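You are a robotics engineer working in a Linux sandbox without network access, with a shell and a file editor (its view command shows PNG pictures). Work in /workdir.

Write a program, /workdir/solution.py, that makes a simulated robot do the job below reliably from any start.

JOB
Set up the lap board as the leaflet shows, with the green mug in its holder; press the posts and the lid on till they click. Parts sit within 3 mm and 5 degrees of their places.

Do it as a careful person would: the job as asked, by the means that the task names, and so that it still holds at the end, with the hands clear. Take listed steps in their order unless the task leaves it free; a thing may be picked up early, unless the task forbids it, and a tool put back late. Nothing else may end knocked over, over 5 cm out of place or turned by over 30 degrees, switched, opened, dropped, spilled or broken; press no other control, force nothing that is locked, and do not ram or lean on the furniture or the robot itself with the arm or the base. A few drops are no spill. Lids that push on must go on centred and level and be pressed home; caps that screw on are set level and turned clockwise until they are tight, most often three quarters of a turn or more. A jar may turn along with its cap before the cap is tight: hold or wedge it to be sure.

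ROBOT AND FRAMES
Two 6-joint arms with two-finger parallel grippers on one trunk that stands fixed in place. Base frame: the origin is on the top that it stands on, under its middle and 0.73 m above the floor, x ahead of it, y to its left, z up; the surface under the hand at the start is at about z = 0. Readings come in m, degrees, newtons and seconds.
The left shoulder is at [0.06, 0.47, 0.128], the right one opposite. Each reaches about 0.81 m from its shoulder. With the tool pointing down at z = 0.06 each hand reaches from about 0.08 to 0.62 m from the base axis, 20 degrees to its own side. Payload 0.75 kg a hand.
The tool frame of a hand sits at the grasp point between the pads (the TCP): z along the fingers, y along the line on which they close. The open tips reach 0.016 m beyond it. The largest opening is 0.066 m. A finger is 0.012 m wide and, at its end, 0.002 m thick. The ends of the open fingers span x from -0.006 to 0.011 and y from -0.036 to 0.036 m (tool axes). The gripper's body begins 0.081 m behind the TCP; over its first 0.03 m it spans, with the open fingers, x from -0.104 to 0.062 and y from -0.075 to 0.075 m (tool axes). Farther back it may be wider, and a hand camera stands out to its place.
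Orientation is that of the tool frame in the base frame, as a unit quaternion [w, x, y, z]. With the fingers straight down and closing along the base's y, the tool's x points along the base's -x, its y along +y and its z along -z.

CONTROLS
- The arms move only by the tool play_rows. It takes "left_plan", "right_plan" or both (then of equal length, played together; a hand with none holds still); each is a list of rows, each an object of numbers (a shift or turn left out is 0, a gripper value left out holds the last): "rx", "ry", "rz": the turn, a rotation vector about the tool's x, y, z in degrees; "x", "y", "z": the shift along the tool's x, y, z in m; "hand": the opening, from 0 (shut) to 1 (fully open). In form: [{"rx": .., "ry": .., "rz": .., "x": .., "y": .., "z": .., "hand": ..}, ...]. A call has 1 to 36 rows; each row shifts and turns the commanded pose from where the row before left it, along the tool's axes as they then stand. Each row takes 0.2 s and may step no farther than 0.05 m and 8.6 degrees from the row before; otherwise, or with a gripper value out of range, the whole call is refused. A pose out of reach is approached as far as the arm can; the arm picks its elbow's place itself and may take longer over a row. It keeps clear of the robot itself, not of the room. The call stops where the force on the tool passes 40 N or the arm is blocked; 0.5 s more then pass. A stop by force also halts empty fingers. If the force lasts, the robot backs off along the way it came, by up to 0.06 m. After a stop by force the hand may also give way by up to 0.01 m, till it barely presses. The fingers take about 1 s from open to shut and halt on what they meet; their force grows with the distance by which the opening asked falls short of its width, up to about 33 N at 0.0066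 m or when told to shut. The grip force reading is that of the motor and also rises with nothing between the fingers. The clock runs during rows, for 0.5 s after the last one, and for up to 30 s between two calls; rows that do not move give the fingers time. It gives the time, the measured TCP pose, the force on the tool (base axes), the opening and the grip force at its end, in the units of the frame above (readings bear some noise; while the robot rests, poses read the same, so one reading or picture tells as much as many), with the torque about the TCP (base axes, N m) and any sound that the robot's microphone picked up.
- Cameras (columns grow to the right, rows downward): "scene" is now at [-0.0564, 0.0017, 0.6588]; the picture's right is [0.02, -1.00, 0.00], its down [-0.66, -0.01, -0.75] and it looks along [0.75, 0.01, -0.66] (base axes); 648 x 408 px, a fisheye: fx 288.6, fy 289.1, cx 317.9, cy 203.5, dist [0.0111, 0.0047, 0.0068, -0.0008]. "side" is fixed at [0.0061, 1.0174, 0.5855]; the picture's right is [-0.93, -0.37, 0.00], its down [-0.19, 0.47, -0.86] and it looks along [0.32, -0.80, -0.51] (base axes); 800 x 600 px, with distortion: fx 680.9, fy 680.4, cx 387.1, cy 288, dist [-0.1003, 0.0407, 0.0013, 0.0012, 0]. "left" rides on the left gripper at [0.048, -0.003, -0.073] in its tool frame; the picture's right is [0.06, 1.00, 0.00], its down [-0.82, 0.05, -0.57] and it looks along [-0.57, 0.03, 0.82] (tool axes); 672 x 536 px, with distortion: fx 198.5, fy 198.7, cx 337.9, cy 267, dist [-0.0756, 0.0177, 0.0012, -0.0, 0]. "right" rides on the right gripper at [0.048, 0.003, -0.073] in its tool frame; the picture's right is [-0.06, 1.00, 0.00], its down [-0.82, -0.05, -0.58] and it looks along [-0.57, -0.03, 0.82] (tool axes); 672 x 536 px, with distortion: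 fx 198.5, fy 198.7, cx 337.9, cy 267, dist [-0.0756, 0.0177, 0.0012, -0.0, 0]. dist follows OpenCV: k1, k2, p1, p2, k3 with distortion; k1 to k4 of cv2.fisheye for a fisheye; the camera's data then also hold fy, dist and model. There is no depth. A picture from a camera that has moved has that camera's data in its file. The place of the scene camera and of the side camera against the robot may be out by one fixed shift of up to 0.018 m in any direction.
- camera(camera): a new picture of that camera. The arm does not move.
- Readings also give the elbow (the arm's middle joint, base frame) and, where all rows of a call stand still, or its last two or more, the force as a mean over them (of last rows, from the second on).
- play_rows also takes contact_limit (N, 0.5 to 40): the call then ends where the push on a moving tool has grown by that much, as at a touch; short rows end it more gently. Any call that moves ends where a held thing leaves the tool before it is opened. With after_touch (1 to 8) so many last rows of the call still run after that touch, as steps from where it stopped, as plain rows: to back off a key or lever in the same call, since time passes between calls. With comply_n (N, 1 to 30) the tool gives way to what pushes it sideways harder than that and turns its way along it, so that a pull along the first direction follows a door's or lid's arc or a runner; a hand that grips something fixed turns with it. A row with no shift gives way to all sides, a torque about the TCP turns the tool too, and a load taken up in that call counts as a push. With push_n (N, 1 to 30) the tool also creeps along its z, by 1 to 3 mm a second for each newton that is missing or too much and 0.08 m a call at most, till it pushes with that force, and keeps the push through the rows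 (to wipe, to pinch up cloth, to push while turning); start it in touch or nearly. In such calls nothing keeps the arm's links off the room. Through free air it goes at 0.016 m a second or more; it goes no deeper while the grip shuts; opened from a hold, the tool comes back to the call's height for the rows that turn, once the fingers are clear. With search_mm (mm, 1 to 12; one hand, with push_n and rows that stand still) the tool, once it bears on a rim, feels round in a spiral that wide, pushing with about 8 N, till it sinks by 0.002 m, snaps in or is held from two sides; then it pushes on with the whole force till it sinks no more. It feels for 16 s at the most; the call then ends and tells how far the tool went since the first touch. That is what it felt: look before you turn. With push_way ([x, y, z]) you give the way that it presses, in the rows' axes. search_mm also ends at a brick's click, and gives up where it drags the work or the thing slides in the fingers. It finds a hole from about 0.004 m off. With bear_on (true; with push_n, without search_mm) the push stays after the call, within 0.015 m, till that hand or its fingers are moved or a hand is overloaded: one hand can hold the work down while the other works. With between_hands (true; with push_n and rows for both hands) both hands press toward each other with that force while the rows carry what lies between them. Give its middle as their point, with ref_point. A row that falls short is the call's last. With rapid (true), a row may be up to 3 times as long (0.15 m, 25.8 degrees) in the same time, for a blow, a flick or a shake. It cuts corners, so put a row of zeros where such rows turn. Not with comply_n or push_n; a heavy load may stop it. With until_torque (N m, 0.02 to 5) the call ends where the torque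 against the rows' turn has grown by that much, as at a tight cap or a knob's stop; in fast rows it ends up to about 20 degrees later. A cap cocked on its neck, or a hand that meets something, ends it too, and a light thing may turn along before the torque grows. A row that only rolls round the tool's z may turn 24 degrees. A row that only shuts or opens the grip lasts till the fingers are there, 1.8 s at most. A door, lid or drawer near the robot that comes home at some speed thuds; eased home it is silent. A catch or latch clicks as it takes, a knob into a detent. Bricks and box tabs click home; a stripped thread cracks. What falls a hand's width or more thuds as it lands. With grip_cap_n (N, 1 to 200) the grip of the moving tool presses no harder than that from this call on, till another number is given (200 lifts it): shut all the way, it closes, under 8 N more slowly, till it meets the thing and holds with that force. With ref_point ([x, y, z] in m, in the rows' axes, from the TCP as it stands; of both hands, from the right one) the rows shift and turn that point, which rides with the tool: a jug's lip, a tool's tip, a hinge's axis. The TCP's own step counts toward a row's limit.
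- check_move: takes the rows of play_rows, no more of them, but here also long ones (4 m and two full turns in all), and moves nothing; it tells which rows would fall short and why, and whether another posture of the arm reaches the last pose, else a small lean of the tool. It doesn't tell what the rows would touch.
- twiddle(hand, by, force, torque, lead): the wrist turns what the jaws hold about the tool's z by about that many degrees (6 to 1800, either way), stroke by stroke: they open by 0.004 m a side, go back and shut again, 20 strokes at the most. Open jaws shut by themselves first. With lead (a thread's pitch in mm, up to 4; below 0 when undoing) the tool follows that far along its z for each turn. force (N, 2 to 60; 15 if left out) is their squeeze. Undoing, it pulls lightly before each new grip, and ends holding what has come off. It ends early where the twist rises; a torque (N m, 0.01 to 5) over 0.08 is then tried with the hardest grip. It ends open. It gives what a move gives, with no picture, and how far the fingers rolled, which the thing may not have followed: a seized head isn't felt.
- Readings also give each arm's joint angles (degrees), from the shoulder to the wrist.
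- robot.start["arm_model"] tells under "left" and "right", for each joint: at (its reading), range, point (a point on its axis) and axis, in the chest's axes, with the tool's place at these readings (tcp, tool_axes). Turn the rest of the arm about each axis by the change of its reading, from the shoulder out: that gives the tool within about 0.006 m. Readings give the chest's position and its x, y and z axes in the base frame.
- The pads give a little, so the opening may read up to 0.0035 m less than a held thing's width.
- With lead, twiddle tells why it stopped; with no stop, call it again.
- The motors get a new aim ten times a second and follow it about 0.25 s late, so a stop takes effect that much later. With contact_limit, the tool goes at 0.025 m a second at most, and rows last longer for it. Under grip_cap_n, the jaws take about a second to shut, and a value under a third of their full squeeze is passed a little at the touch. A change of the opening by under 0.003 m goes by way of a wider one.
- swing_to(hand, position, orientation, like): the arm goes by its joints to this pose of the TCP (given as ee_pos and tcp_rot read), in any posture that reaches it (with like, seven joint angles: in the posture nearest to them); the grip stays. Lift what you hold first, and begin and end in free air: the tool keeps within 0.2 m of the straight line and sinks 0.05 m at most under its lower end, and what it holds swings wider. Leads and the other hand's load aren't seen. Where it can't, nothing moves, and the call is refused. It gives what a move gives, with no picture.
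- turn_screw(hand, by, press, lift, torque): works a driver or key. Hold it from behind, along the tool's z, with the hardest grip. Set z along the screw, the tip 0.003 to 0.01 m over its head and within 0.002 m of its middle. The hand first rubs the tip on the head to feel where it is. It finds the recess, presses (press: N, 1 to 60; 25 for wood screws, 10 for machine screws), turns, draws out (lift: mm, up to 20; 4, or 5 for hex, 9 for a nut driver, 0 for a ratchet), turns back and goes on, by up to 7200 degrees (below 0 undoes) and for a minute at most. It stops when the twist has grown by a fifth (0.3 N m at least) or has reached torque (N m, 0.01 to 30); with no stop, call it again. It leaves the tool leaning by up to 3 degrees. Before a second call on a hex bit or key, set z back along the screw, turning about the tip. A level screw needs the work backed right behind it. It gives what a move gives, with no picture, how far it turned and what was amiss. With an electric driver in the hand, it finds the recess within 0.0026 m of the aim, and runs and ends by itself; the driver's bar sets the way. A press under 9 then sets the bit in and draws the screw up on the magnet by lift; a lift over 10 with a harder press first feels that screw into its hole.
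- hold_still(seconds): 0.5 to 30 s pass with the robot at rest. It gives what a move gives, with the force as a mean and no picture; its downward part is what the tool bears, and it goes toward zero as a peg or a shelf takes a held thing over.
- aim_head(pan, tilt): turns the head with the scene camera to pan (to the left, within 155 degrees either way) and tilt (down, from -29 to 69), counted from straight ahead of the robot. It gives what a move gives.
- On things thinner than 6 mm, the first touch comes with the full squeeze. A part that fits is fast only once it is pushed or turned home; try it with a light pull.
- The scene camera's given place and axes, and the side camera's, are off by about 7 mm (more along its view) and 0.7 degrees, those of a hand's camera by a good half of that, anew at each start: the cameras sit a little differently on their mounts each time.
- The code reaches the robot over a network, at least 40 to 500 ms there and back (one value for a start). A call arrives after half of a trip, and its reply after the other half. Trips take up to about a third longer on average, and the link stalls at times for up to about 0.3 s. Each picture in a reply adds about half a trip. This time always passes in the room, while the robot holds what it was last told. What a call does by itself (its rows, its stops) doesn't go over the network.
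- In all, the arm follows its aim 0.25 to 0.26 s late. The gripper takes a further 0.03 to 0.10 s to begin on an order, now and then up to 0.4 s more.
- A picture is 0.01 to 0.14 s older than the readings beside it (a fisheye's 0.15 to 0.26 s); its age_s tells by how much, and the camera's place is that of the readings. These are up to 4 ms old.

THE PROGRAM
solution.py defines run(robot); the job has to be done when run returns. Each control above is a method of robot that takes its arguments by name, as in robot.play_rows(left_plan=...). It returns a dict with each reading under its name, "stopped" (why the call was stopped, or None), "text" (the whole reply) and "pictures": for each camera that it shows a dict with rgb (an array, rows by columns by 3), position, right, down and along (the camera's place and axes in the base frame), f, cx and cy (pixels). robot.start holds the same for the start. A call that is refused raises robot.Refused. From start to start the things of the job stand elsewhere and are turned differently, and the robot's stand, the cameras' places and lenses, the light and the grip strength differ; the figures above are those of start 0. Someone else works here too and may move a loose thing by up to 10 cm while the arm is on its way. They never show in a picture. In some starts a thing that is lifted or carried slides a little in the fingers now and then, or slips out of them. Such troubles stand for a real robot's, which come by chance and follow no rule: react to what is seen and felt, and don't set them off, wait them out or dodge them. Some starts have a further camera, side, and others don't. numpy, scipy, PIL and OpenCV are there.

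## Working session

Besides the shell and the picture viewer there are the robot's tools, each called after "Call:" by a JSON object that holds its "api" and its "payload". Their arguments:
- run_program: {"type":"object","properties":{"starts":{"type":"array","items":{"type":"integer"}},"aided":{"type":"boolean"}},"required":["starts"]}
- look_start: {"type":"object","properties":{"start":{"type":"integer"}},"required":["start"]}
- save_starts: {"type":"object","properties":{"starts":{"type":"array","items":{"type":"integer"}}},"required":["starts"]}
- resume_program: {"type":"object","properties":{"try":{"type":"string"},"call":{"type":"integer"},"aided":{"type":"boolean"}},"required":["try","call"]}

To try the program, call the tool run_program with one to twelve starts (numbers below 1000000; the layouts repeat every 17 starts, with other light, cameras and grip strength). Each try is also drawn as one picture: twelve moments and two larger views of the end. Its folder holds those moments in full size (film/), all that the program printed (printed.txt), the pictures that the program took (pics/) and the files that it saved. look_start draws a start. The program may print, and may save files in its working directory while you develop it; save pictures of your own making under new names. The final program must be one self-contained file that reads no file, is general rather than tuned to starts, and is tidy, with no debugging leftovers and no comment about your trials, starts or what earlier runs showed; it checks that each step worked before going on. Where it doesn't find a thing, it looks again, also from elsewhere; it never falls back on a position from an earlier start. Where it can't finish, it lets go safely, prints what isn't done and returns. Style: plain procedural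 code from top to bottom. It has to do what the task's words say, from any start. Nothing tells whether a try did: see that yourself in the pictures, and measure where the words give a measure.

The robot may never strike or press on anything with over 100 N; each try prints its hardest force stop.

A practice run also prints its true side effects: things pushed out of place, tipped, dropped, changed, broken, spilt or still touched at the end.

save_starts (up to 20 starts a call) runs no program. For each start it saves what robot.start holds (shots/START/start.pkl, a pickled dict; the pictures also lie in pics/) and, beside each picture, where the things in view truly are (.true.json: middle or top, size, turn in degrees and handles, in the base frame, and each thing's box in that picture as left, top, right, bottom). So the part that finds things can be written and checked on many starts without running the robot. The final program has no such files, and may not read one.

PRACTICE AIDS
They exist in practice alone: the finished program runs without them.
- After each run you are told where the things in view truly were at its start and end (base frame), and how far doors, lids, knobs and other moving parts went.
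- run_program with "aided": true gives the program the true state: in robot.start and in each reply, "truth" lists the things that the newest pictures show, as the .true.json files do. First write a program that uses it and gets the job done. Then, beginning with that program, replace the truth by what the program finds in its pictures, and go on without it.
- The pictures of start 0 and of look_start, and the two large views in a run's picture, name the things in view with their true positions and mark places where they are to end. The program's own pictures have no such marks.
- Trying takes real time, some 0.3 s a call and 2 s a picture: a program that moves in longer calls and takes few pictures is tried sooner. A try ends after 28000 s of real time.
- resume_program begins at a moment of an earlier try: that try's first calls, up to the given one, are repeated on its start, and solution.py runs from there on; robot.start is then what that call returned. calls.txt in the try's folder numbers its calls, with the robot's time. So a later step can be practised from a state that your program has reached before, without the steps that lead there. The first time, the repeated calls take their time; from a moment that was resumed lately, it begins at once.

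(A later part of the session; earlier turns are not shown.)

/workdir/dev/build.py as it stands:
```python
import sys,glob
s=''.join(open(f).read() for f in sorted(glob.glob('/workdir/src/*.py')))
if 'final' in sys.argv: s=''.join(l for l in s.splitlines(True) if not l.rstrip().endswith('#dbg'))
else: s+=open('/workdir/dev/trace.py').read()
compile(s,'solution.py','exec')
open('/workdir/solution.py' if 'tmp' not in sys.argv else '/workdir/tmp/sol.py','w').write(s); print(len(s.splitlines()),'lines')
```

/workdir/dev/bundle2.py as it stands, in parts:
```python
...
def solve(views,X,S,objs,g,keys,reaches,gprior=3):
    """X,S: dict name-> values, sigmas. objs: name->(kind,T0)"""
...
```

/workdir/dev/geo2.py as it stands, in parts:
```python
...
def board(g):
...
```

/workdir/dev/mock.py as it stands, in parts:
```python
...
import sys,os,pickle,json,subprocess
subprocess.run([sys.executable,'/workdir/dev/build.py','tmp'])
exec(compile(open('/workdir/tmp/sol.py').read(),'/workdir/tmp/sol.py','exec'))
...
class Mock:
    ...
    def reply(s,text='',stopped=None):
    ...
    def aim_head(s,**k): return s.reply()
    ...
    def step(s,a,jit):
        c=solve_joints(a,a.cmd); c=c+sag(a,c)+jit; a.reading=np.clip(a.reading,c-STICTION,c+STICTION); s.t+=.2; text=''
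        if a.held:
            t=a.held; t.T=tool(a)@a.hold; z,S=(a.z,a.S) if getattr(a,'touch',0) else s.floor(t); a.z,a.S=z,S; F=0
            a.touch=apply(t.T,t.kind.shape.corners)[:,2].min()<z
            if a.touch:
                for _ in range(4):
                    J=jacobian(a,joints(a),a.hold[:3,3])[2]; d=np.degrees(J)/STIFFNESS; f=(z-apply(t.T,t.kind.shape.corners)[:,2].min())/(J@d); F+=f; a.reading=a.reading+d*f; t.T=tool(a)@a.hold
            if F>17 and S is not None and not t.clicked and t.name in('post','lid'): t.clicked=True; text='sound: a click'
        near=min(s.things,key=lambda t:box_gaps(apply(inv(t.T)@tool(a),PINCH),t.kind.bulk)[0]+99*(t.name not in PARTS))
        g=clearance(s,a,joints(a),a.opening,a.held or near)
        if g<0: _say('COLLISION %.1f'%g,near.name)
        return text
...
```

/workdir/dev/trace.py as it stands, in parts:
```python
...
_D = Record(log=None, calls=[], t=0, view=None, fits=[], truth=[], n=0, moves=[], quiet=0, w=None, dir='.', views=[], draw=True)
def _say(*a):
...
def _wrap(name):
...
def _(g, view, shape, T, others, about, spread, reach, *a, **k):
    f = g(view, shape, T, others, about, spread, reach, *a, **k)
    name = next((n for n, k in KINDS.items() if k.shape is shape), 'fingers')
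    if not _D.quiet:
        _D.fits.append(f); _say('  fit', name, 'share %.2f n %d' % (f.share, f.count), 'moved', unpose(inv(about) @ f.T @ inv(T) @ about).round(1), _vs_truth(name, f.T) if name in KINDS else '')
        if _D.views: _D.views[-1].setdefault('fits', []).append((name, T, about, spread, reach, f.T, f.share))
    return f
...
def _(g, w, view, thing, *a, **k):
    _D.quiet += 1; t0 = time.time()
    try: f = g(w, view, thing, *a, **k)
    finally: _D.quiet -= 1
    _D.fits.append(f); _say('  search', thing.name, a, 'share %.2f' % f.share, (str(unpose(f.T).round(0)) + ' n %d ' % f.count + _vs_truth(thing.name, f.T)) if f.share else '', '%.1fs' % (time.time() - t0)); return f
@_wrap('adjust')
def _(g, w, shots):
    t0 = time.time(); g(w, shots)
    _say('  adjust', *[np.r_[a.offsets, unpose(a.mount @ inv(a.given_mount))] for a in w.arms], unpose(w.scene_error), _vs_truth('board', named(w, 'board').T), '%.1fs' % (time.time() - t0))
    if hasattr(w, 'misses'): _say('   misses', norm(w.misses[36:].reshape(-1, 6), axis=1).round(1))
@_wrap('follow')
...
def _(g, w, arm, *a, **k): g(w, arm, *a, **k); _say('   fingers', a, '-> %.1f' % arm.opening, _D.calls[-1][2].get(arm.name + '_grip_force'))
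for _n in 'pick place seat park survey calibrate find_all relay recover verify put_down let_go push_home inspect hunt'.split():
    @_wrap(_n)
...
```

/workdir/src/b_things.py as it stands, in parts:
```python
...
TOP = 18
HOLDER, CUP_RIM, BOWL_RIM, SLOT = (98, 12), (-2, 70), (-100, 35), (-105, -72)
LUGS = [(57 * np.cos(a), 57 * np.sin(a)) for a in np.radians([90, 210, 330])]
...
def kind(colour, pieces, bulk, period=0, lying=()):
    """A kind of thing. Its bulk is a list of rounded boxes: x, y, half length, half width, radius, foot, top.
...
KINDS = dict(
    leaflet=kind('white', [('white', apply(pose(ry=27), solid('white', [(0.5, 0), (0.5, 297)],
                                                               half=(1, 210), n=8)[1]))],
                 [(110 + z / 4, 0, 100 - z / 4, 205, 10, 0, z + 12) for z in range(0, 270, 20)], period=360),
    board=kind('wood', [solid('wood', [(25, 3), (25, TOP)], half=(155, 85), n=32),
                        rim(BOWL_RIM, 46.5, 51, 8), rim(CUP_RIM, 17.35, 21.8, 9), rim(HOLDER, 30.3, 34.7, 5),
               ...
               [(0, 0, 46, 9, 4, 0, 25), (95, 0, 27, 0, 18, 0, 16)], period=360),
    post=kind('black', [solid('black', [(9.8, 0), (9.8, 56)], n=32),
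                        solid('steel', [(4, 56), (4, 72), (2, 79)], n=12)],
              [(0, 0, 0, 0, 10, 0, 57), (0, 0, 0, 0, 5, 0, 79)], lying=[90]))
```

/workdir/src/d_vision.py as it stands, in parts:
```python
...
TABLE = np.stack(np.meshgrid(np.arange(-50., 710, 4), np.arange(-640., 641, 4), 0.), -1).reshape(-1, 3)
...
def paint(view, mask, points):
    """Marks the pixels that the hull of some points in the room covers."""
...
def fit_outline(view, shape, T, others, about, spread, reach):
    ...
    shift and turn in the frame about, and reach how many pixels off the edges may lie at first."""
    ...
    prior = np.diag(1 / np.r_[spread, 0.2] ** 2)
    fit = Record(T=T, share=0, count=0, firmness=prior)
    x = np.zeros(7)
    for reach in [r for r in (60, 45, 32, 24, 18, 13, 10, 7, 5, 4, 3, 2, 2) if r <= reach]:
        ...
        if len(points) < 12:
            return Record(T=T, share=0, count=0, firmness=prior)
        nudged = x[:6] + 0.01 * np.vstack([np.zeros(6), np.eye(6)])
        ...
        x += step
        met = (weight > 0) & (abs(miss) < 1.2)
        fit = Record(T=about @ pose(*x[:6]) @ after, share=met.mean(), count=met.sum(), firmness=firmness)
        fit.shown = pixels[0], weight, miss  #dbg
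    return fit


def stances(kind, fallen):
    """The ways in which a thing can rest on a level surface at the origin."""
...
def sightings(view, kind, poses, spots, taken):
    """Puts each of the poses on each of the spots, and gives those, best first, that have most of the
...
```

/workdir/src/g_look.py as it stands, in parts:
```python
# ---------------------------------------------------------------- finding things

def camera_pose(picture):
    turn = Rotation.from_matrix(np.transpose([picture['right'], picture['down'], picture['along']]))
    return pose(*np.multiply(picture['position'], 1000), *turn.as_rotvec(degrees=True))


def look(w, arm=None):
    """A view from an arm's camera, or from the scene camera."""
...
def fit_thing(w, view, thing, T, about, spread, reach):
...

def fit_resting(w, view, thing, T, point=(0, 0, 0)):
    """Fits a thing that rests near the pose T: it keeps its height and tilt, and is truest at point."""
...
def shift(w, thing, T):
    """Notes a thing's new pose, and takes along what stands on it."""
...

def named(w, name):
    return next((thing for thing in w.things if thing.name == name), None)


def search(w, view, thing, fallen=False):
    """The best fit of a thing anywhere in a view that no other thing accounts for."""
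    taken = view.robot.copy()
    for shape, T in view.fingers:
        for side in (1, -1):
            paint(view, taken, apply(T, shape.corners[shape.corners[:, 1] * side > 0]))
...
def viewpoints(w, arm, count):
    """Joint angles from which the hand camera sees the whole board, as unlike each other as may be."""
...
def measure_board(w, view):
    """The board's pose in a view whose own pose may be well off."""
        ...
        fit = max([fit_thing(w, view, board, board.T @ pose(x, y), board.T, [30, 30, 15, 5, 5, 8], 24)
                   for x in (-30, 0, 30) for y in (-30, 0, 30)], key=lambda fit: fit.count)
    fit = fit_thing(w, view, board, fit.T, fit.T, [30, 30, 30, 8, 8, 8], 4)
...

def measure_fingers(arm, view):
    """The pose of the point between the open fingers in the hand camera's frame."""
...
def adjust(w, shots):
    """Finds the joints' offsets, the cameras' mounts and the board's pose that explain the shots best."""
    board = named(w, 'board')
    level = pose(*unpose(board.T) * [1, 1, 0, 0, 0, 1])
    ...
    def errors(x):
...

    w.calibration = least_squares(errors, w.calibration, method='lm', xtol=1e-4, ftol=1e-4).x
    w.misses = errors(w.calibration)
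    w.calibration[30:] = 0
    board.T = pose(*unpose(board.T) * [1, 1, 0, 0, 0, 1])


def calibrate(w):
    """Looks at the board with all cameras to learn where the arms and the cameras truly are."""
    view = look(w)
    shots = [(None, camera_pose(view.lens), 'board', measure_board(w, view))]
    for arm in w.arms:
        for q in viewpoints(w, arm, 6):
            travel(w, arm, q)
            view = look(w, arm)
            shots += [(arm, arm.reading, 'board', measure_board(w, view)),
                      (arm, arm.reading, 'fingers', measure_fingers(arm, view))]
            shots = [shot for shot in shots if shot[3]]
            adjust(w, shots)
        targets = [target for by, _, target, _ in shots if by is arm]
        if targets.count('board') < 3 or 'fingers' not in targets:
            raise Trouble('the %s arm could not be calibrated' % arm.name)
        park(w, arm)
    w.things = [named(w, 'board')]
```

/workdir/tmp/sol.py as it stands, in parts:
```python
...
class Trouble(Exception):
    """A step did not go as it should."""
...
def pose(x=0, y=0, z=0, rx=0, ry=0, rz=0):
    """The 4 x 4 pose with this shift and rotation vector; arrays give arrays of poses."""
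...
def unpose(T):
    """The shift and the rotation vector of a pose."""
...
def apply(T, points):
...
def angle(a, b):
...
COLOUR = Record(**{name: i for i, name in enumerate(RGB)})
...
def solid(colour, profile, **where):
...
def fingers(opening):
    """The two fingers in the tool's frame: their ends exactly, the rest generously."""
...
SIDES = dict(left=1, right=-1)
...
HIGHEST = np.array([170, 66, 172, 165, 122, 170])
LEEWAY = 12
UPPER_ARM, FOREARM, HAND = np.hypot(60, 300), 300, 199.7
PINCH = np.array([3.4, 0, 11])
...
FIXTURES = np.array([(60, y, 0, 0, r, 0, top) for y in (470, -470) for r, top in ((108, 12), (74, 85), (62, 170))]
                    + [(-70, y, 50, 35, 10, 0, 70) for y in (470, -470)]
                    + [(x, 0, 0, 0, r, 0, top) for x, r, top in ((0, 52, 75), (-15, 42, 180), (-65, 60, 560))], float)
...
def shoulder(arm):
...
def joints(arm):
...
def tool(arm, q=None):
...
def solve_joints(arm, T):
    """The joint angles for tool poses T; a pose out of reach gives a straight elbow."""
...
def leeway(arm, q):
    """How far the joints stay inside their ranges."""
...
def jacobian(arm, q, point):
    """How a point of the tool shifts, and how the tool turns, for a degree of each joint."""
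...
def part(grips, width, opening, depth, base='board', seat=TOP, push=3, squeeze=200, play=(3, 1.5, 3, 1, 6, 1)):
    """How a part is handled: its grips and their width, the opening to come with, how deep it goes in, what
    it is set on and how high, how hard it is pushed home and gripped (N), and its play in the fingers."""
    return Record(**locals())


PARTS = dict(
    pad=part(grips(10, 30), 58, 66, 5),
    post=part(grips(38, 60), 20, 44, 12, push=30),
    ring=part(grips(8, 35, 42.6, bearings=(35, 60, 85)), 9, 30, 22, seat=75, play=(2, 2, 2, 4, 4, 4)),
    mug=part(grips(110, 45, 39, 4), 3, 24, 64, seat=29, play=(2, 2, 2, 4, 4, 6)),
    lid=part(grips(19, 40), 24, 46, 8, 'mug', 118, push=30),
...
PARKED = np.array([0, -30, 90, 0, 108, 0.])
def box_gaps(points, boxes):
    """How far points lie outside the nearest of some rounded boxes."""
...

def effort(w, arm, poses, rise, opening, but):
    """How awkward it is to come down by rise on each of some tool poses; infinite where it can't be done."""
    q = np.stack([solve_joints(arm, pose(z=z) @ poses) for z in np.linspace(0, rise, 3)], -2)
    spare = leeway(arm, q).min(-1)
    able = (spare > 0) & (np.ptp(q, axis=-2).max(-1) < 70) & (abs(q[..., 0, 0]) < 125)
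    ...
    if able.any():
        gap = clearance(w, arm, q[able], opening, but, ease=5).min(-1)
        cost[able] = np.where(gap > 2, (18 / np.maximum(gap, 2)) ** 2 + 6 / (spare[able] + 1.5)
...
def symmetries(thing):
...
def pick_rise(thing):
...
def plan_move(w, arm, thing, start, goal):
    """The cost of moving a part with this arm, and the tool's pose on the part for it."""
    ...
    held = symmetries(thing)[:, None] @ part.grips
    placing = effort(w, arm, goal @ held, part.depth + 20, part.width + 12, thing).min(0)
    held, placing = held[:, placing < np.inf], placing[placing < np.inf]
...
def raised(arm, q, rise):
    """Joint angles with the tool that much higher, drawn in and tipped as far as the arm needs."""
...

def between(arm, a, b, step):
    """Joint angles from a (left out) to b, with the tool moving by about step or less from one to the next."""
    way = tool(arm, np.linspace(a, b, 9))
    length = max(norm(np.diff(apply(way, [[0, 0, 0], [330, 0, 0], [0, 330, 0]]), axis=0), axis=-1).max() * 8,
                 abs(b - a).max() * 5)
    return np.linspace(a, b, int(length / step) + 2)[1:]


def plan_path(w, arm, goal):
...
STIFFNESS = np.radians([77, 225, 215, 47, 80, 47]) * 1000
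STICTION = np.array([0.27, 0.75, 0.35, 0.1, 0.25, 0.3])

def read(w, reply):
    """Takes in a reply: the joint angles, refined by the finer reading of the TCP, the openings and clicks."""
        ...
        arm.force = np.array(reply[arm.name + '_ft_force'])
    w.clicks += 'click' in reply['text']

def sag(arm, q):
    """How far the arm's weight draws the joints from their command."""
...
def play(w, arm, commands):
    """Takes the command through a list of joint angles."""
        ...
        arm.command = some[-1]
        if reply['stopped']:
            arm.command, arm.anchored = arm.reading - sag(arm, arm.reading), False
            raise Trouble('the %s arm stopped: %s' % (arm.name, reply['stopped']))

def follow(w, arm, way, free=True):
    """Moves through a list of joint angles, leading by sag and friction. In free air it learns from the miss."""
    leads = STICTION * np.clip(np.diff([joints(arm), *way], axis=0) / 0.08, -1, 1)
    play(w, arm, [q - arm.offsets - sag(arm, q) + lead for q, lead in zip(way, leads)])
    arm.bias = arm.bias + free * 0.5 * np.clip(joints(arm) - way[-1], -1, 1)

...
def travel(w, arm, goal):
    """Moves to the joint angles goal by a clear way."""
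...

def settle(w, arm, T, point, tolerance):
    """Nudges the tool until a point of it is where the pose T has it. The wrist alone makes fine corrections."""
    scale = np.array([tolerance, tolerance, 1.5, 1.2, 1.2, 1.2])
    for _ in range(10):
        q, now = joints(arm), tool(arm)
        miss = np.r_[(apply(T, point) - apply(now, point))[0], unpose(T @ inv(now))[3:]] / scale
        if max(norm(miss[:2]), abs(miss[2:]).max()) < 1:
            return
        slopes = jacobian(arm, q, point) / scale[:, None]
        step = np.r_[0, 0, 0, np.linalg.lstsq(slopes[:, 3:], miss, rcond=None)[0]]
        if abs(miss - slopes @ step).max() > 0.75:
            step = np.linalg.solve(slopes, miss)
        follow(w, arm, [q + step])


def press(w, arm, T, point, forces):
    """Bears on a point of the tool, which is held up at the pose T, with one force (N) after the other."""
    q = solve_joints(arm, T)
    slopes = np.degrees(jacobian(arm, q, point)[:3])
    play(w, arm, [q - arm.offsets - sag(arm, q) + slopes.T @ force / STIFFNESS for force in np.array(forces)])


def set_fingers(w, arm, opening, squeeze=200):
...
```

View /workdir/tmp/a.png

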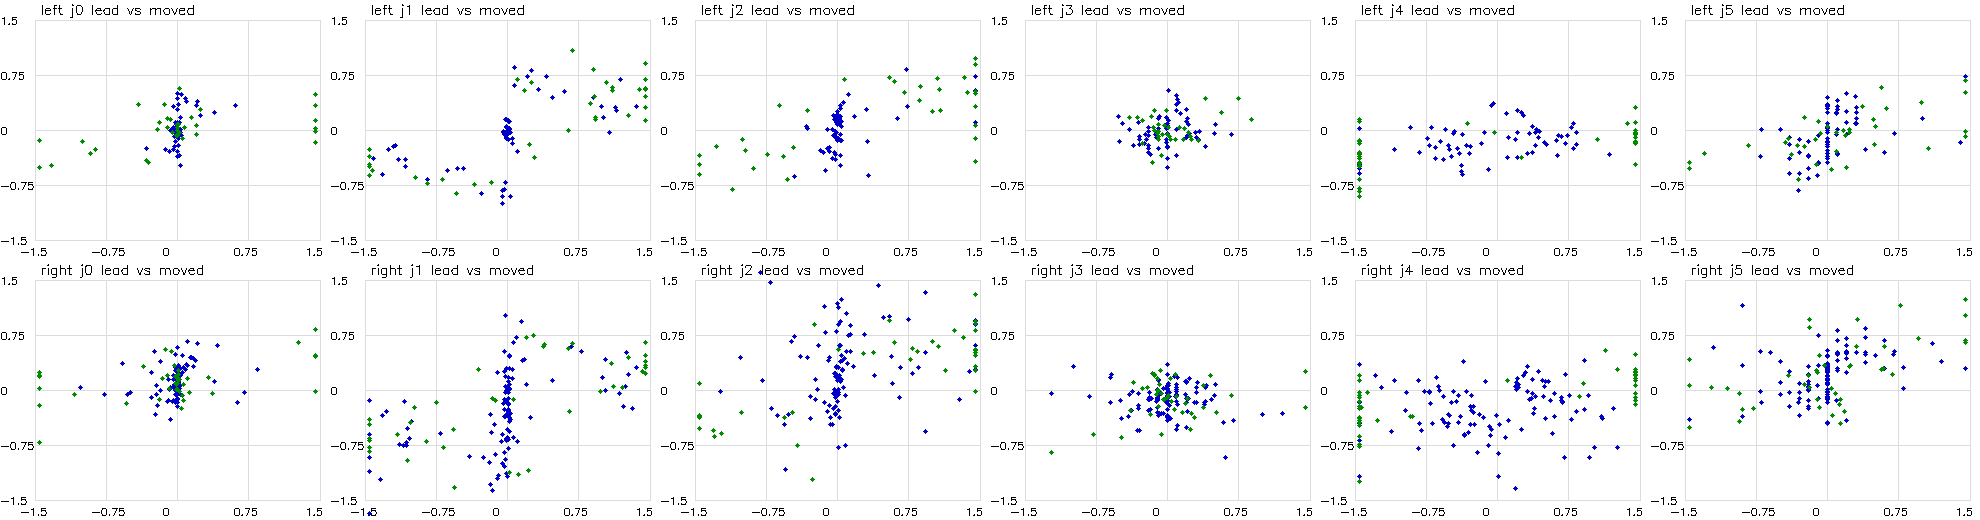

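```bash
cd /workdir && cat > dev/ed.py <<'E'
import glob
def sub(old,new,count=1):
    hits=[p for p in sorted(glob.glob('/workdir/src/*.py')) if old in open(p).read()]
    assert len(hits)==1,(hits,old)
    s=open(hits[0]).read(); assert s.count(old)==count,(s.count(old),old)
    open(hits[0],'w').write(s.replace(old,new))
def func(name,new):
    import re
    for p in sorted(glob.glob('/workdir/src/*.py')):
        s=open(p).read(); m=re.search(r'^def %s\(.*?(?=^\S|\Z)'%name+'',s,re.S|re.M) if 0 else re.search(r'^def %s\(.*\n(?:(?:[ \t].*)?\n)*'%name,s,re.M)
        if m:
            open(p,'w').write(s[:m.start()]+(new.strip('\n')+('\n\n\n' if name!='run' else '\n') if new else '')+s[m.end():]); return
    raise KeyError(name)
E
python - <<'E'
import sys; sys.path.insert(0,'/workdir/dev')
from ed import *
sub("LEEWAY = 12\n","")
sub("""[solid('black', [(9.8, 0), (9.8, 56)], n=32),
                        solid('steel', [(4, 56), (4, 72), (2, 79)], n=12)],
              [(0, 0, 0, 0, 10, 0, 57)""","""[solid('black', [(9.8, 0), (9.8, 56), (8, 58)], n=32),
                        solid('steel', [(4, 58), (4, 74), (2.5, 79)], n=12)],
              [(0, 0, 0, 0, 10, 0, 58)""")
func('between','''
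def between(arm, a, b, step):
    """Joint angles from a (left out) to b, by which the tool moves step mm, or a fifth as many degrees, at most."""
    way = tool(arm, np.linspace(a, b, 9))
    changes = unpose(inv(way[:-1]) @ way[1:]).reshape(8, 2, 3)
    length = max((norm(changes, axis=-1) * [8, 44]).max(), abs(b - a).max() * 5)
    return np.linspace(a, b, int(length / step) + 2)[1:]
''')
sub("fit = Record(T=T, share=0, count=0, firmness=prior)\n    x = np.zeros(7)","x = np.zeros(7)")
sub("return Record(T=T, share=0, count=0, firmness=prior)","return Record(T=T, share=0, count=0, score=0)")
sub("""        met = (weight > 0) & (abs(miss) < 1.2)
        fit = Record(T=about @ pose(*x[:6]) @ after, share=met.mean(), count=met.sum(), firmness=firmness)
        fit.shown = pixels[0], weight, miss  #dbg
    return fit""","""    worth = np.where(inner == COLOUR.steel, 0.15, 1)
    met, count = worth @ ((weight > 0) & (abs(miss) < 1.2)), worth.sum()
    view.shown = pixels[0], weight, miss  #dbg
    return Record(T=about @ pose(*x[:6]) @ after, share=met / count, count=count, score=met / (count + 8),
                  firmness=firmness)""")
sub("""    shift and turn in the frame about, and reach how many pixels off the edges may lie at first.\"\"\"""","""    shift and turn in the frame about, and reach how many pixels off the edges may lie at first.
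    The fit tells the count of outline points in sight, and the share of them that lie on edges.\"\"\"""")
sub("seat=75","seat=76")
sub("12, push=30)","12, push=22)")
sub("""    w.clicks += 'click' in reply['text']""","""    w.clicks += 'snap' in reply['text'] or 'click' in reply['text']""")
sub("""        if reply['stopped']:
            arm.command, arm.anchored = arm.reading - sag(arm, arm.reading), False
""","""        if reply['stopped'] or 'reach' in reply['text']:
            arm.command, arm.anchored = arm.reading - sag(arm, arm.reading), False
        if reply['stopped']:
""")
sub("STICTION = np.array([0.27, 0.75, 0.35, 0.1, 0.25, 0.3])","STICTION = np.array([0.22, 0.6, 0.38, 0.04, 0.13, 0.25])")
sub("free * 0.5 * np.clip","free * 0.35 * np.clip")
func('glide','''
def glide(w, arm, T, step=12, free=True):
    """Moves the tool in a straight line to the pose T, slowing down towards it."""
    now = tool(arm)
    change = unpose(inv(now) @ T)
    count = int(max(norm(change[:3]) / step, norm(change[3:]) / 3)) + 2
    shares = 1 - np.linspace(1, 0, count + 1)[1:] ** 1.5
    follow(w, arm, solve_joints(arm, now @ pose(*np.outer(change, shares))), free)
''')
func('settle','''
def settle(w, arm, T, point, tolerance):
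    """Nudges the tool until a point of it is where the pose T has it. The wrist alone makes fine corrections."""
    scale = np.array([tolerance, tolerance, 1.6, 1.2, 1.2, 1.5])
    for allowed in [1] * 5 + [1.2, 1.4, 1.6, 1.8, 2, 2.5, 3]:
        q, now = joints(arm), tool(arm)
        miss = np.r_[(apply(T, point) - apply(now, point))[0], unpose(T @ inv(now))[3:]] / scale
        if max(norm(miss[:2]), abs(miss[2:]).max()) < allowed:
            return
        slopes = jacobian(arm, q, point) / scale[:, None]
        step = np.r_[0, 0, 0, np.linalg.lstsq(slopes[:, 3:], miss, rcond=None)[0]]
        if abs(miss - slopes @ step).max() > 0.8 * allowed:
            step = np.linalg.solve(slopes.T @ slopes + 0.05 * np.eye(6), slopes.T @ miss)
        follow(w, arm, q + np.outer([0.5, 0.9], step))
    raise Trouble('the %s hand does not get to its place' % arm.name)
''')
sub("np.diff([joints(arm), *way], axis=0) / 0.08","np.diff([joints(arm), *way], axis=0) / 0.04")
func('park','''
def rise(w, arm, height):
    follow(w, arm, [raised(arm, joints(arm), z) for z in np.linspace(0, height, int(height / 15) + 2)[1:]])


def park(w, arm):
    if abs(joints(arm) - PARKED).max() > 12:
        travel(w, arm, PARKED)
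''')
sub("""# ---------------------------------------------------------------- finding things
""","""# ---------------------------------------------------------------- finding things

NOWHERE = pose(z=-9000)
IN_BLOCK = pose(z=5)

""")
func('fit_resting','''
def fit_resting(w, view, thing, T, point=(0, 0, 0), doubt=10):
    """Fits a thing that rests within about doubt of the pose T. It keeps its height and tilt, and is truest
    at the given point of it."""
    about = pose(*apply(T, point)[0])
    far = norm(about[:3, 3] - view.T[:3, 3])
    reach = np.clip(doubt * (4 if thing.name in ('board', 'leaflet') else 1) * view.lens['f'] / far, 5, 18)
    tilt = 1 if thing.name == 'straw' else 0.3
    fit = fit_thing(w, view, thing, T, about, [doubt, doubt, far / 200, tilt, tilt, doubt], reach)
    x, y, _, _, _, yaw = unpose(inv(about) @ fit.T @ inv(T) @ about)
    fit.T = about @ pose(x, y, rz=yaw if thing.kind.period or T[2, 2] < 0.99 else 0) @ inv(about) @ T
    return fit
''')
func('named','''
def named(w, name):
    return next(thing for thing in w.things if thing.name == name)


def apart(A, B):
    """How far two poses lie apart, seen from above."""
    return norm(A[:2, 3] - B[:2, 3])
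''')
func('search','''
def search(w, view, thing, fallen):
    """Fits of a thing, upright or fallen, wherever a view shows its colour and no other thing accounts for it."""
    if thing.name == 'straw' and not fallen:
        fit = fit_resting(w, view, thing, named(w, 'block').T @ IN_BLOCK)
        fit.T = named(w, 'block').T @ IN_BLOCK
        return [fit]
    taken, spots = view.robot.copy(), TABLE.copy()
    for shape, T in view.fingers:
        for side in (1, -1):
            paint(view, taken, apply(T, shape.corners[shape.corners[:, 1] * side > 0]))
    for other in w.things:
        if other is not thing and (other.name == 'leaflet' or other.kind.colour == thing.kind.colour):
            paint(view, taken, apply(other.T, other.kind.shape.corners))
        elif other is not thing and other.name == 'board':
            spots[box_gaps(apply(inv(other.T), spots + [0, 0, 9]), other.kind.bulk) < 0, 2] = TOP
    poses = stances(thing.kind, fallen)
    found = sightings(view, thing.kind, poses[:3] + poses[-2:] if thing.name == 'leaflet' else poses, spots, taken)
    if fallen or thing.name in ('board', 'spoon'):
        middles = [pose(*apply(T, thing.kind.marks).mean(0)) for T in found]
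        found += [middle @ pose(rz=180) @ inv(middle) @ T for middle, T in zip(middles, found)]
    return [fit_resting(w, view, thing, T, thing.kind.marks.mean(0)) for T in found]
''')
func('find_all','')
func('locate','''
def locate(w, view, thing, point=(0, 0, 0), least=0.7):
    """A thing's pose in a view, be it where it was or elsewhere; None if the view doesn't show it."""
    fits = [fit_resting(w, view, thing, thing.T, point)]
    if fits[0].share < 0.75:
        fits += search(w, view, thing, False)
        if thing.kind.lying and max(fit.share for fit in fits) < 0.93:
            fits += search(w, view, thing, True)
    best = max(fits, key=lambda fit: fit.score)
    if view.fingers and 0.3 < best.share < 0.8 and thing.name in PARTS:
        askew = fit_thing(w, view, thing, best.T, pose(*apply(best.T, point)[0]), [8] * 6, 18)
        best = askew if askew.score > best.score + 0.15 else best
    return best.T if best.share > least else None
''')
func('survey','''
def track(w, view, thing, point=(0, 0, 0), doubt=3):
    """Measures a thing anew near where it was. Tells whether it is still there, as far as the view shows."""
    fit = fit_resting(w, view, thing, thing.T, point, doubt)
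    if fit.share > 0.7 and fit.count > 20:
        shift(w, thing, fit.T)
    return fit.share > 0.4 or fit.count < 25


def survey(w):
    """Follows up with the scene camera whatever is missing or has been moved."""
    view = look(w)
    for thing in w.things:
        fit = fit_resting(w, view, thing, thing.T)
        if thing.T is NOWHERE or fit.count > 20 and fit.share < (0.3 if thing.on else 0.6):
            T = locate(w, view, thing, least=0.85 if thing.on else 0.7)
            if T is not None and (thing.T is NOWHERE or not thing.on or apart(T, thing.T) > 20):
                shift(w, thing, T)
                thing.on = None
        elif fit.share > 0.7 and not thing.on and apart(fit.T, thing.T) > 8 and thing.name != 'straw':
            shift(w, thing, fit.T)


def hunt(w, thing):
    """Looks for a missing thing with the hand cameras, from all over the table."""
    for least in (0.7, 0.5):
        for arm in w.arms:
            for waist in (35, -10, -50, -85):
                travel(w, arm, np.array([waist * SIDES[arm.name], 0, 70, 0, 95, 0]))
                T = locate(w, look(w, arm), thing, least=least)
                if T is not None:
                    shift(w, thing, T)
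                    park(w, arm)
                    return
            park(w, arm)
    raise Trouble('the %s is nowhere to be seen' % thing.name)
''')
sub("key=lambda fit: fit.count)","key=lambda fit: fit.score)")
sub("""    w.misses = errors(w.calibration)
    w.calibration[30:] = 0
    board.T = pose(*unpose(board.T) * [1, 1, 0, 0, 0, 1])
""","""    board.T = pose(*unpose(board.T) * [1, 1, 0, 0, 0, 1])
    return abs(misses).max()
""")
sub("""    w.calibration = least_squares(errors, w.calibration, method='lm', xtol=1e-4, ftol=1e-4).x
""","""    misses = errors(least_squares(errors, np.zeros(36), method='lm', xtol=1e-4, ftol=1e-4).x)
""")
sub('''that explain the shots best."""''','''that explain the shots best.
    Tells the worst error that is left, in standard deviations."""''')
func('calibrate','''
def calibrate(w):
    """Looks at the board with all cameras to learn where the arms and the cameras truly are."""
    if named(w, 'board').T is NOWHERE:
        hunt(w, named(w, 'board'))
    view = look(w)
    shots = [(None, camera_pose(view.lens), 'board', measure_board(w, view))]
    for arm in w.arms:
        for q in viewpoints(w, arm, 6):
            travel(w, arm, q)
            view = look(w, arm)
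            shots += [(arm, arm.reading, 'board', measure_board(w, view)),
                      (arm, arm.reading, 'fingers', measure_fingers(view))]
            shots = [shot for shot in shots if shot[3]]
            if adjust(w, shots) > 8:
                adjust(w, [])
                raise Trouble('the views of the board disagree')
        targets = [target for by, _, target, _ in shots if by is arm]
        if targets.count('board') < 4 or 'fingers' not in targets:
            raise Trouble('the %s camera did not see the board well' % arm.name)
        park(w, arm)
    for thing in w.things:
        if thing.name not in ('board', 'leaflet'):
            thing.T = NOWHERE
    w.calibrated = True
''')
sub("def measure_fingers(arm, view):","def measure_fingers(view):")
E
cat > src/h_work.py <<'E'
# ---------------------------------------------------------------- handling the parts

def holding(arm):
    width = PARTS[arm.held.name].width
    return max(width - 9, 0.7) < arm.opening < width + 6


def measure_hold(w, arm, view):
    """Measures how the part sits in the fingers, where it may have slid."""
    thing, pinch = arm.held, tool(arm) @ pose(*PINCH)
    play_room = np.array(PARTS[thing.name].play)
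    fits = [fit_thing(w, view, thing, tool(arm) @ arm.hold, pinch, play_room, 13)]
    if fits[0].share < 0.8:
        fits += [fit_thing(w, view, thing, pinch @ pose(z=4, ry=turn) @ pose(*-PINCH) @ arm.hold, pinch,
                           2 * play_room, 24) for turn in (0, -12, 12, -28, 28)]
    fit = max(fits, key=lambda fit: fit.score + 0.05 * (fit is fits[0]))
    if fit.share < 0.5 or not holding(arm):
        raise Trouble('the %s is not in the fingers as it should be' % thing.name)
    thing.T, arm.hold = fit.T, inv(tool(arm)) @ fit.T


def approach(w, arm, thing, goal):
    """Brings the open hand over a part, following it if it is moved, and gives a grip that suits its goal."""
    set_fingers(w, arm, 66)
    for _ in range(4):
        grip, before = plan_move(w, arm, thing, thing.T, goal)[1], thing.T
        if grip is None:
            break
        travel(w, arm, solve_joints(arm, pose(z=pick_rise(thing)) @ thing.T @ grip))
        view = look(w, arm)
        for other in w.things:
            if other is not thing and not other.on and apart(other.T, thing.T) < 180:
                track(w, view, other, doubt=8)
        T = locate(w, view, thing, apply(grip, PINCH), 0.6)
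        thing.T = NOWHERE if T is None else T
        if T is None:
            raise Trouble('the %s is not where it was' % thing.name)
        change = unpose(inv(before @ grip) @ T @ grip)
        if (norm(change[:3]) < 15 and norm(change[3:]) < 12
                and effort(w, arm, T @ grip[None], pick_rise(thing), PARTS[thing.name].opening, thing)[0] < np.inf):
            return grip
    raise Trouble('the %s arm cannot get at the %s' % (arm.name, thing.name))


def pick(w, arm, thing, goal):
    """Grips a part and lifts it."""
    part = PARTS[thing.name]
    grip = approach(w, arm, thing, goal)
    set_fingers(w, arm, part.opening)
    above = apply(thing.T, thing.kind.skin)[:, 2].max() - apply(thing.T @ grip, PINCH)[0, 2] + 12
    above = pose(z=min(above, pick_rise(thing))) @ thing.T @ grip
    glide(w, arm, above)
    settle(w, arm, above, PINCH, min((part.opening - part.width) / 8, 2))
    glide(w, arm, thing.T @ grip)
    if not track(w, look(w, arm), thing, apply(grip, PINCH)):
        raise Trouble('the %s is not between the fingers' % thing.name)
    settle(w, arm, thing.T @ grip, PINCH, 1.1)
    arm.held, arm.hold = thing, inv(tool(arm)) @ thing.T
    set_fingers(w, arm, 0, part.squeeze)
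    if not holding(arm):
        raise Trouble('the fingers missed the %s' % thing.name)
    height = max(pick_rise(thing), (part.depth + 20) * (apart(thing.T, goal) < 15))
    glide(w, arm, pose(z=height) @ tool(arm), 8)
    measure_hold(w, arm, look(w, arm))


def seat(w, arm, goal, depth, push):
    """Lowers the held part by depth to the pose goal, feeling round where it is held up, and pushes a part
    that clicks until it does. Tells whether it is home."""
    T, foot, clicks = goal @ inv(arm.hold), arm.hold[:3, 3], w.clicks
    for height in [*range(depth - 8, 8, -25), 0]:
        for radius in (0, 2, 4):
            turns = np.radians(np.arange(0, 361, 45) if radius else [])
            if radius:
                follow(w, arm, solve_joints(arm, pose(radius * np.cos(turns), radius * np.sin(turns), height) @ T), False)
            glide(w, arm, pose(z=height) @ T, 7, False)
            if not height:
                press(w, arm, T, foot, [1, min(push, 4)])
            if apply(tool(arm), foot)[0, 2] - goal[2, 3] < height + 3.8:
                break
        else:
            return False
    if push > 4:
        for force in range(10, push + 1, 4):
            if w.clicks == clicks:
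                press(w, arm, T, foot, [force - 2, force])
        press(w, arm, tool(arm), foot, [8, 5, 3])
    press(w, arm, tool(arm), foot, [0])
    return push <= 4 or w.clicks > clicks or apply(tool(arm), foot)[0, 2] - goal[2, 3] < 0.5


def misfit(thing, goal):
    """How far a part lies from the pose goal: sideways, in height, and turned."""
    x, y, z, rx, ry, rz = unpose(inv(goal) @ thing.T)
    return np.array([np.hypot(x, y), abs(z), norm([rx, ry, rz * bool(thing.kind.period)])])


def release(w, arm):
    part = PARTS[arm.held.name]
    height = pick_rise(arm.held)
    set_fingers(w, arm, part.release)
    arm.held = None
    glide(w, arm, pose(z=height - 10) @ tool(arm), 8)


def place(w, arm, base, spot, depth, push):
    """Carries the held part to a spot on a base (None: the table), sets it there, lets go and checks it."""
    thing, frame = arm.held, base or Record(T=pose())
    spots = spot @ symmetries(thing)
    for attempt in range(5):
        poses = frame.T @ spots @ inv(arm.hold)
        costs = effort(w, arm, poses, depth + 20, PARTS[thing.name].release, thing, slack=3)
        costs += norm(unpose(inv(tool(arm)) @ poses)[:, 3:], axis=1) / 10 * bool(attempt)
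        if costs.min() == np.inf:
            break
        spot, planned = spots[costs.argmin()], poses[costs.argmin()]
        mouth = spot[:3, 3] + [0, 0, depth]
        travel(w, arm, solve_joints(arm, pose(z=depth + 20) @ planned))
        for height, tolerance in ((7, 2), (4, 0.7)):
            view = look(w, arm)
            measure_hold(w, arm, view)
            if base and not track(w, view, base, mouth):
                raise Trouble('the %s is not where it was' % base.name)
            T = frame.T @ spot @ inv(arm.hold)
            if norm(unpose(inv(planned) @ T)[3:]) > 4:
                break
            settle(w, arm, pose(z=depth + height) @ T, arm.hold[:3, 3], tolerance)
        else:
            if seat(w, arm, frame.T @ spot, depth, push) and (push > 4 or sits_well(w, arm, base, frame, spot, 1.3 + attempt / 3)):
                thing.T = tool(arm) @ arm.hold
                release(w, arm)
                return spot
            glide(w, arm, pose(z=depth + 20) @ T, 8)
    raise Trouble('the %s does not go into its place' % thing.name)


def sits_well(w, arm, base, frame, spot, tolerance):
    """Tells, before the fingers let go, whether the part is near enough to its spot."""
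    view = look(w, arm)
    measure_hold(w, arm, view)
    if base:
        track(w, view, base, spot[:3, 3])
    guided = PARTS[arm.held.name].depth > 20 or not base
    return guided or (misfit(arm.held, frame.T @ spot) < [tolerance, 4, 5]).all()


def inspect(w, arm, thing, base, spot):
    """Checks that a part which has been let go sits in its place."""
    view, felt = look(w, arm), thing.T
    track(w, view, base, spot[:3, 3])
    fit = fit_thing(w, view, thing, felt, felt @ pose(*thing.kind.marks.mean(0)), [3, 3, 2, 2, 2, 3], 10)
    thing.T = fit.T
    off = misfit(thing, base.T @ spot)
    limits = [6, 5, 5] if PARTS[thing.name].push > 4 or thing.name in ('straw', 'mug') else [2.6, 3.5, 4.5]
    if (off > limits).any() or fit.count > 25 and fit.share < 0.5:
        raise Trouble('the %s does not sit well' % thing.name)
    top = apply(inv(base.T @ spot) @ fit.T, [0, 0, thing.kind.bulk[:, 6].max()])[0]
    thing.T, thing.on = base.T @ spot @ pose(*top[:2]), base


def resting_places(w, thing, near):
    """Where a part can be set down for a while: a base, a spot on it, and the depth to go in."""
    if thing.name == 'straw':
        return [(named(w, 'block'), IN_BLOCK, 40)]
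    spots = np.array([(x, y, 5.) for x in range(60, 541, 40) for y in range(-520, 521, 40)])
    gaps = [box_gaps(apply(inv(other.T), spots), other.kind.bulk) for other in w.things if other is not thing]
    gaps = np.min(gaps + [box_gaps(spots, FIXTURES) - 30], 0) - norm(thing.kind.skin[:, :2], axis=1).max()
    costs = np.where(gaps > 15, norm(spots - near[:3, 3], axis=1) - 4 * np.minimum(gaps, 50), np.inf)
    places = []
    while len(places) < 8 and costs.min() < np.inf:
        spot = spots[costs.argmin()]
        places.append((None, pose(*spot[:2], rz=np.degrees(np.arctan2(near[1, 0], near[0, 0]))), 0))
        costs[norm(spots - spot, axis=1) < 90] = np.inf
    return places


def relay(w, thing, goal, limit):
    """Moves a part to where it can be gripped better for its goal, if that costs less than limit."""
    options = []
    for base, spot, depth in resting_places(w, thing, goal) + resting_places(w, thing, thing.T)[:4]:
        T = base.T @ spot if base else spot
        onward = min(plan_move(w, arm, thing, T, goal)[0] for arm in w.arms)
        options += [(plan_move(w, arm, thing, thing.T, T)[0] + onward, arm, T, base, spot, depth)
                    for arm in w.arms if onward < limit]
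    options = [option for option in options if option[0] < limit]
    if options:
        _, arm, T, base, spot, depth = min(options, key=lambda option: option[0])
        pick(w, arm, thing, T)
        place(w, arm, base, spot, depth, 2)
    return bool(options)


def do_step(w, step):
    """Takes the handiest part for a step to its place, or first to where it is handier."""
    part = PARTS[step.name]
    base = named(w, part.base)
    goal = base.T @ step.spot
    loose = [thing for thing in w.things if thing.name == step.name and not thing.on]
    for thing in loose:
        if thing.T is NOWHERE:
            hunt(w, thing)
    loose = [thing for thing in loose if apart(thing.T, goal) < 70] or loose
    options = [(plan_move(w, arm, thing, thing.T, goal)[0], arm, thing) for thing in loose for arm in w.arms]
    cost, arm, thing = min(options, key=lambda option: option[0])
    if cost < 50 or not relay(w, thing, goal, cost - 20):
        pick(w, arm, thing, goal)
        inspect(w, arm, thing, base, place(w, arm, base, step.spot, part.depth, part.push))
        step.thing = thing


def clear_hand(w, arm):
    """After a trouble: sets down what the hand still holds, opens it and takes it away."""
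    if arm.held and not holding(arm):
        set_fingers(w, arm, max(PARTS[arm.held.name].release, arm.opening + 8))
        arm.held.T, arm.held = NOWHERE, None
    if tool(arm)[2, 3] < 280:
        rise(w, arm, 60 + (PARTS[arm.held.name].depth if arm.held else 0))
    if arm.held:
        thing = arm.held
        places = resting_places(w, thing, tool(arm) @ arm.hold)
        costs = [effort(w, arm, (base.T @ spot if base else spot) @ symmetries(thing) @ inv(arm.hold), depth + 20,
                        PARTS[thing.name].release, thing).min() for base, spot, depth in places]
        place(w, arm, *places[np.argmin(costs)], 2)
    park(w, arm)


# ---------------------------------------------------------------- the job

def wake(robot):
    """What the program knows at the start: its arms, and things that it has yet to find."""
    w = Record(robot=robot, clicks=0, scene_error=pose(), calibrated=False,
               things=[Record(name=name, kind=KINDS[name], T=NOWHERE, on=None) for name in [*KINDS, 'post', 'post']],
               arms=[Record(name=name, offsets=np.zeros(6), bias=np.zeros(6), held=None) for name in SIDES])
    read(w, robot.start)
    for arm in w.arms:
        arm.given_mount = arm.mount = inv(tool(arm)) @ camera_pose(robot.start['pictures'][arm.name])
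        arm.command, arm.anchored = arm.reading - sag(arm, arm.reading), False
    robot.aim_head(pan=0, tilt=58)
    return w


def run(robot):
    w = wake(robot)
    places = ([('pad', HOLDER)] + [('post', np.add(HOLDER, lug)) for lug in LUGS]
              + [('ring', HOLDER), ('mug', HOLDER), ('lid', (0, 0)), ('straw', (0, 0)),
                 ('cup', CUP_RIM), ('bowl', BOWL_RIM), ('spoon', SLOT)])
    steps = [Record(name=name, spot=pose(*at, PARTS[name].seat), thing=None, tries=0) for name, at in places]
    todo, troubled = steps, False
    for arm in w.arms:
        rise(w, arm, max(310 - tool(arm)[2, 3], 0))
    while todo and todo[0].tries < 8:
        todo[0].tries += 1
        try:
            for arm in w.arms:
                clear_hand(w, arm) if troubled else park(w, arm)
            troubled = False
            survey(w)
            todo = [step for step in steps if not (step.thing and step.thing.on)]
            if not w.calibrated:
                calibrate(w)
                far = [norm((named(w, 'board').T @ step.spot)[:3, 3] - shoulder(w.arms[0])) for step in steps[1:4]]
                steps[1:4] = [steps[1 + i] for i in np.argsort(far)[::-1]]
            elif todo:
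                do_step(w, todo[0])
        except (Trouble, robot.Refused) as trouble:
            print('Trouble:', trouble)
            troubled = True
    print('Not done: ' + ', '.join(step.name for step in todo) if todo else 'The lap board is set up.')
E
python - <<'E'
import sys; sys.path.insert(0,'/workdir/dev')
from ed import *
func('press','''
def press(w, arm, T, point, forces):
    """Bears down on a point of the tool, which is held up at the pose T, with one force (N) after the other."""
    q = solve_joints(arm, T)
    give = np.degrees(jacobian(arm, q, point)[2]) / STIFFNESS
    play(w, arm, [q - arm.offsets - sag(arm, q) - force * give for force in forces])
''')
sub('''and its play in the fingers."""
''','''and its play in the fingers."""
    release = max(width + 12, 21)
''')
sub("part.depth + 20, part.width + 12, thing).min(0)","part.depth + 20, part.release, thing).min(0)")
sub("def effort(w, arm, poses, rise, opening, but):","def effort(w, arm, poses, rise, opening, but, slack=0):")
sub("spare = leeway(arm, q).min(-1)","spare = leeway(arm, q).min(-1) + slack")
sub("opening, but, ease=5).min(-1)","opening, but, ease=5).min(-1) + slack")
p='/workdir/dev/trace.py';s=open(p).read()
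s=s.replace("""    name = next((n for n, k in KINDS""","""    if f.count: f.shown = view.shown
    name = next((n for n, k in KINDS""")
s=s.replace("""    try: f = g(w, view, thing, *a, **k)
    finally: _D.quiet -= 1
""","""    try: fs = g(w, view, thing, *a, **k)
    finally: _D.quiet -= 1
    f = max(fs, key=lambda f: f.score, default=Record(share=0))
""").replace("'%.1fs' % (time.time() - t0)); return f","'%.1fs' % (time.time() - t0)); return fs")
s=s.replace("t0 = time.time(); g(w, shots)","t0 = time.time(); r = g(w, shots)").replace("""    if hasattr(w, 'misses'): _say('   misses', norm(w.misses[36:].reshape(-1, 6), axis=1).round(1))""","""    _say('   worst %.1f' % r); return r
@_wrap('misfit')
def _(g, thing, goal): r = g(thing, goal); _say('   misfit', thing.name, r.round(1)); return r
@_wrap('plan_move')
def _(g, w, arm, thing, *a):
    r = g(w, arm, thing, *a)
    if r[1] is not None: _say('   plan', arm.name, thing.name, 'cost %.1f tilt %.0f' % (r[0], -np.sign(r[1][2, 0]) * angle(r[1][:3, 2], [0, 0, -1])), apply(r[1], PINCH)[0].round())
    return r""")
s=s.replace("recover verify put_down let_go push_home","clear_hand approach release let_go")
s=s.replace("    if not _D.quiet:\n","    if not _D.quiet and T[2, 3] > -999:\n")
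open(p,'w').write(s)
p='/workdir/dev/mock.py';s=open(p).read()
s=s.replace("""                    J=jacobian(a,joints(a),a.hold[:3,3])[2]; d=""","""                    if S is not None and t.name in('post','lid'):
                        J=jacobian(a,joints(a),a.hold[:3,3])[:3]; D=np.degrees(J.T)/STIFFNESS[:,None]; f=np.linalg.solve(J@D,S[:3,3]-t.T[:3,3]); F+=f[2]; a.reading=a.reading+D@f; t.T=tool(a)@a.hold; continue
                    J=jacobian(a,joints(a),a.hold[:3,3])[2]; d=""").replace("F>17","F>11").replace("sound: a click","heard: snap")
open(p,'w').write(s)
E
export OMP_NUM_THREADS=1 OPENBLAS_NUM_THREADS=1; (time python dev/mock.py 0) 2>&1 | tail -20 & python tmp/t14.py | cut -c1-220; wait
```

```text
0 [199.  40.] pad:r+0(2) post:l+0(1) post:l+0(1) post:l+0(1) ring:l+0(2) mug:r+6(1) lid:r+5(8) straw:r+35(5) cup:l+0(2) bowl:l+15(2) spoon:XXXXX 4s
1 [ 309. -103.] pad:r+0(2) post:l+25(4) post:l+25(4) post:l-10(3) ring:l+15(5) mug:r+4(1) lid:r+0(7) straw:r+15(2) cup:l+15(3) bowl:l+15(2) spoon:XXXXX 3s
2 [144.   9.] pad:r+0(2) post:l+0(1) post:l+10(1) post:l-30(6) ring:l+0(2) mug:r+4(1) lid:r+0(7) straw:r+25(3) cup:l-10(3) bowl:l+15(2) spoon:r-25(24) 4s
3 [338. -20.] pad:r+0(2) post:l+10(1) post:l+10(2) post:l+0(1) ring:l+0(2) mug:r+4(1) lid:r+0(8) straw:r+35(5) cup:l+0(2) bowl:l+15(2) spoon:r+35(10) 3s
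4 [191.  71.] pad:r+0(2) post:l+0(1) post:l+0(1) post:l+0(2) ring:l+0(2) mug:r+6(1) lid:r+10(9) straw:r+40(7) cup:l+0(2) bowl:l+16(3) spoon:r-10(9) 4s
5 [246. 181.] pad:r+30(7) post:l+0(1) post:l+0(1) post:l+5(1) ring:l+0(2) mug:r+40(7) lid:r+40(18) straw:r+65(17) cup:l+0(2) bowl:l+15(2) spoon:XXXXX 3s
6 [343. -93.] pad:r+5(2) post:r-10(3) post:l+25(4) post:l+5(1) ring:l+15(6) mug:r+4(1) lid:r+0(7) straw:r+20(3) cup:l+15(2) bowl:l+15(2) spoon:r+35(10) 3s
7 [ 351. -128.] pad:r+0(2) post:r+0(1) post:l+35(6) post:l+15(2) ring:l+25(9) mug:r+4(1) lid:r+0(7) straw:r+20(3) cup:l+15(2) bowl:l+15(2) spoon:r+0(15) 3s
8 [364. -24.] pad:r+0(2) post:r+10(1) post:l+15(2) post:l+5(1) ring:l+5(3) mug:r+4(1) lid:r+5(8) straw:r+35(6) cup:l+0(2) bowl:l+15(2) spoon:r+35(19) 3s
9 [375. -16.] pad:r+0(2) post:r+15(2) post:l+15(2) post:l+0(1) ring:l+5(3) mug:r+6(1) lid:r+10(9) straw:r+40(7) cup:l+0(2) bowl:l+15(2) spoon:r+30(8) 3s
10 [164.   9.] pad:r-10(4) post:l+0(1) post:l+0(1) post:l+0(1) ring:l+0(2) mug:r+4(1) lid:r+0(7) straw:r+25(4) cup:l+0(3) bowl:l+15(2) spoon:r+20(8) 4s
11 [338. -37.] pad:r-10(4) post:l+15(2) post:l+15(2) post:l+0(1) ring:l+5(3) mug:r+6(1) lid:r+0(7) straw:r+30(4) cup:l+0(2) bowl:l+15(2) spoon:r+20(8) 3s
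12 [366.  95.] pad:r-20(6) post:l+0(1) post:l+0(1) post:l+0(1) ring:l+0(2) mug:r+30(4) lid:l+20(12) straw:r+55(13) cup:l+0(2) bowl:l+15(2) spoon:r+15(8) 2s
13 [ 368. -136.] pad:r+0(2) post:r+0(1) post:l+40(7) post:l+15(2) ring:l+30(11) mug:r+4(1) lid:r+0(7) straw:r+20(3) cup:l+15(2) bowl:l+15(2) spoon:r+15(7) 3s
14 [ 357. -122.] pad:r+0(2) post:l+35(6) post:l+35(6) post:l+15(2) ring:l+25(9) mug:r+4(1) lid:r+0(7) straw:r+20(3) cup:l+15(2) bowl:l+15(2) spoon:r+0(10) 3s
15 [ 362. -113.] pad:r+0(2) post:r+0(1) post:l+35(6) post:l-20(5) ring:l+25(9) mug:r+4(1) lid:r+0(7) straw:r+20(3) cup:l+15(2) bowl:l+15(2) spoon:r+15(8) 3s
16 [ 311. -126.] pad:r+0(2) post:r+5(1) post:l+30(5) post:l+10(1) ring:l+20(8) mug:r+4(1) lid:r+0(7) straw:r+15(2) cup:l+15(2) bowl:l+15(2) spoon:r+40(15) 3s
1345 lines
Trouble: the straw does not sit well
Trouble: the left arm cannot get at the spoon
Trouble: the left arm cannot get at the spoon
Trouble: the left arm cannot get at the spoon
Trouble: the left arm cannot get at the spoon
Trouble: the left arm cannot get at the spoon
Trouble: the left arm cannot get at the spoon
Trouble: the left arm cannot get at the spoon
Trouble: the left arm cannot get at the spoon
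Trouble: the left arm cannot get at the spoon
Not done: spoon
0 sim 776 s calls 698 pics 152 NOT PLACED: ['spoon'] collisions 0

real	1m54.317s
user	1m53.693s
sys	0m0.370s
```

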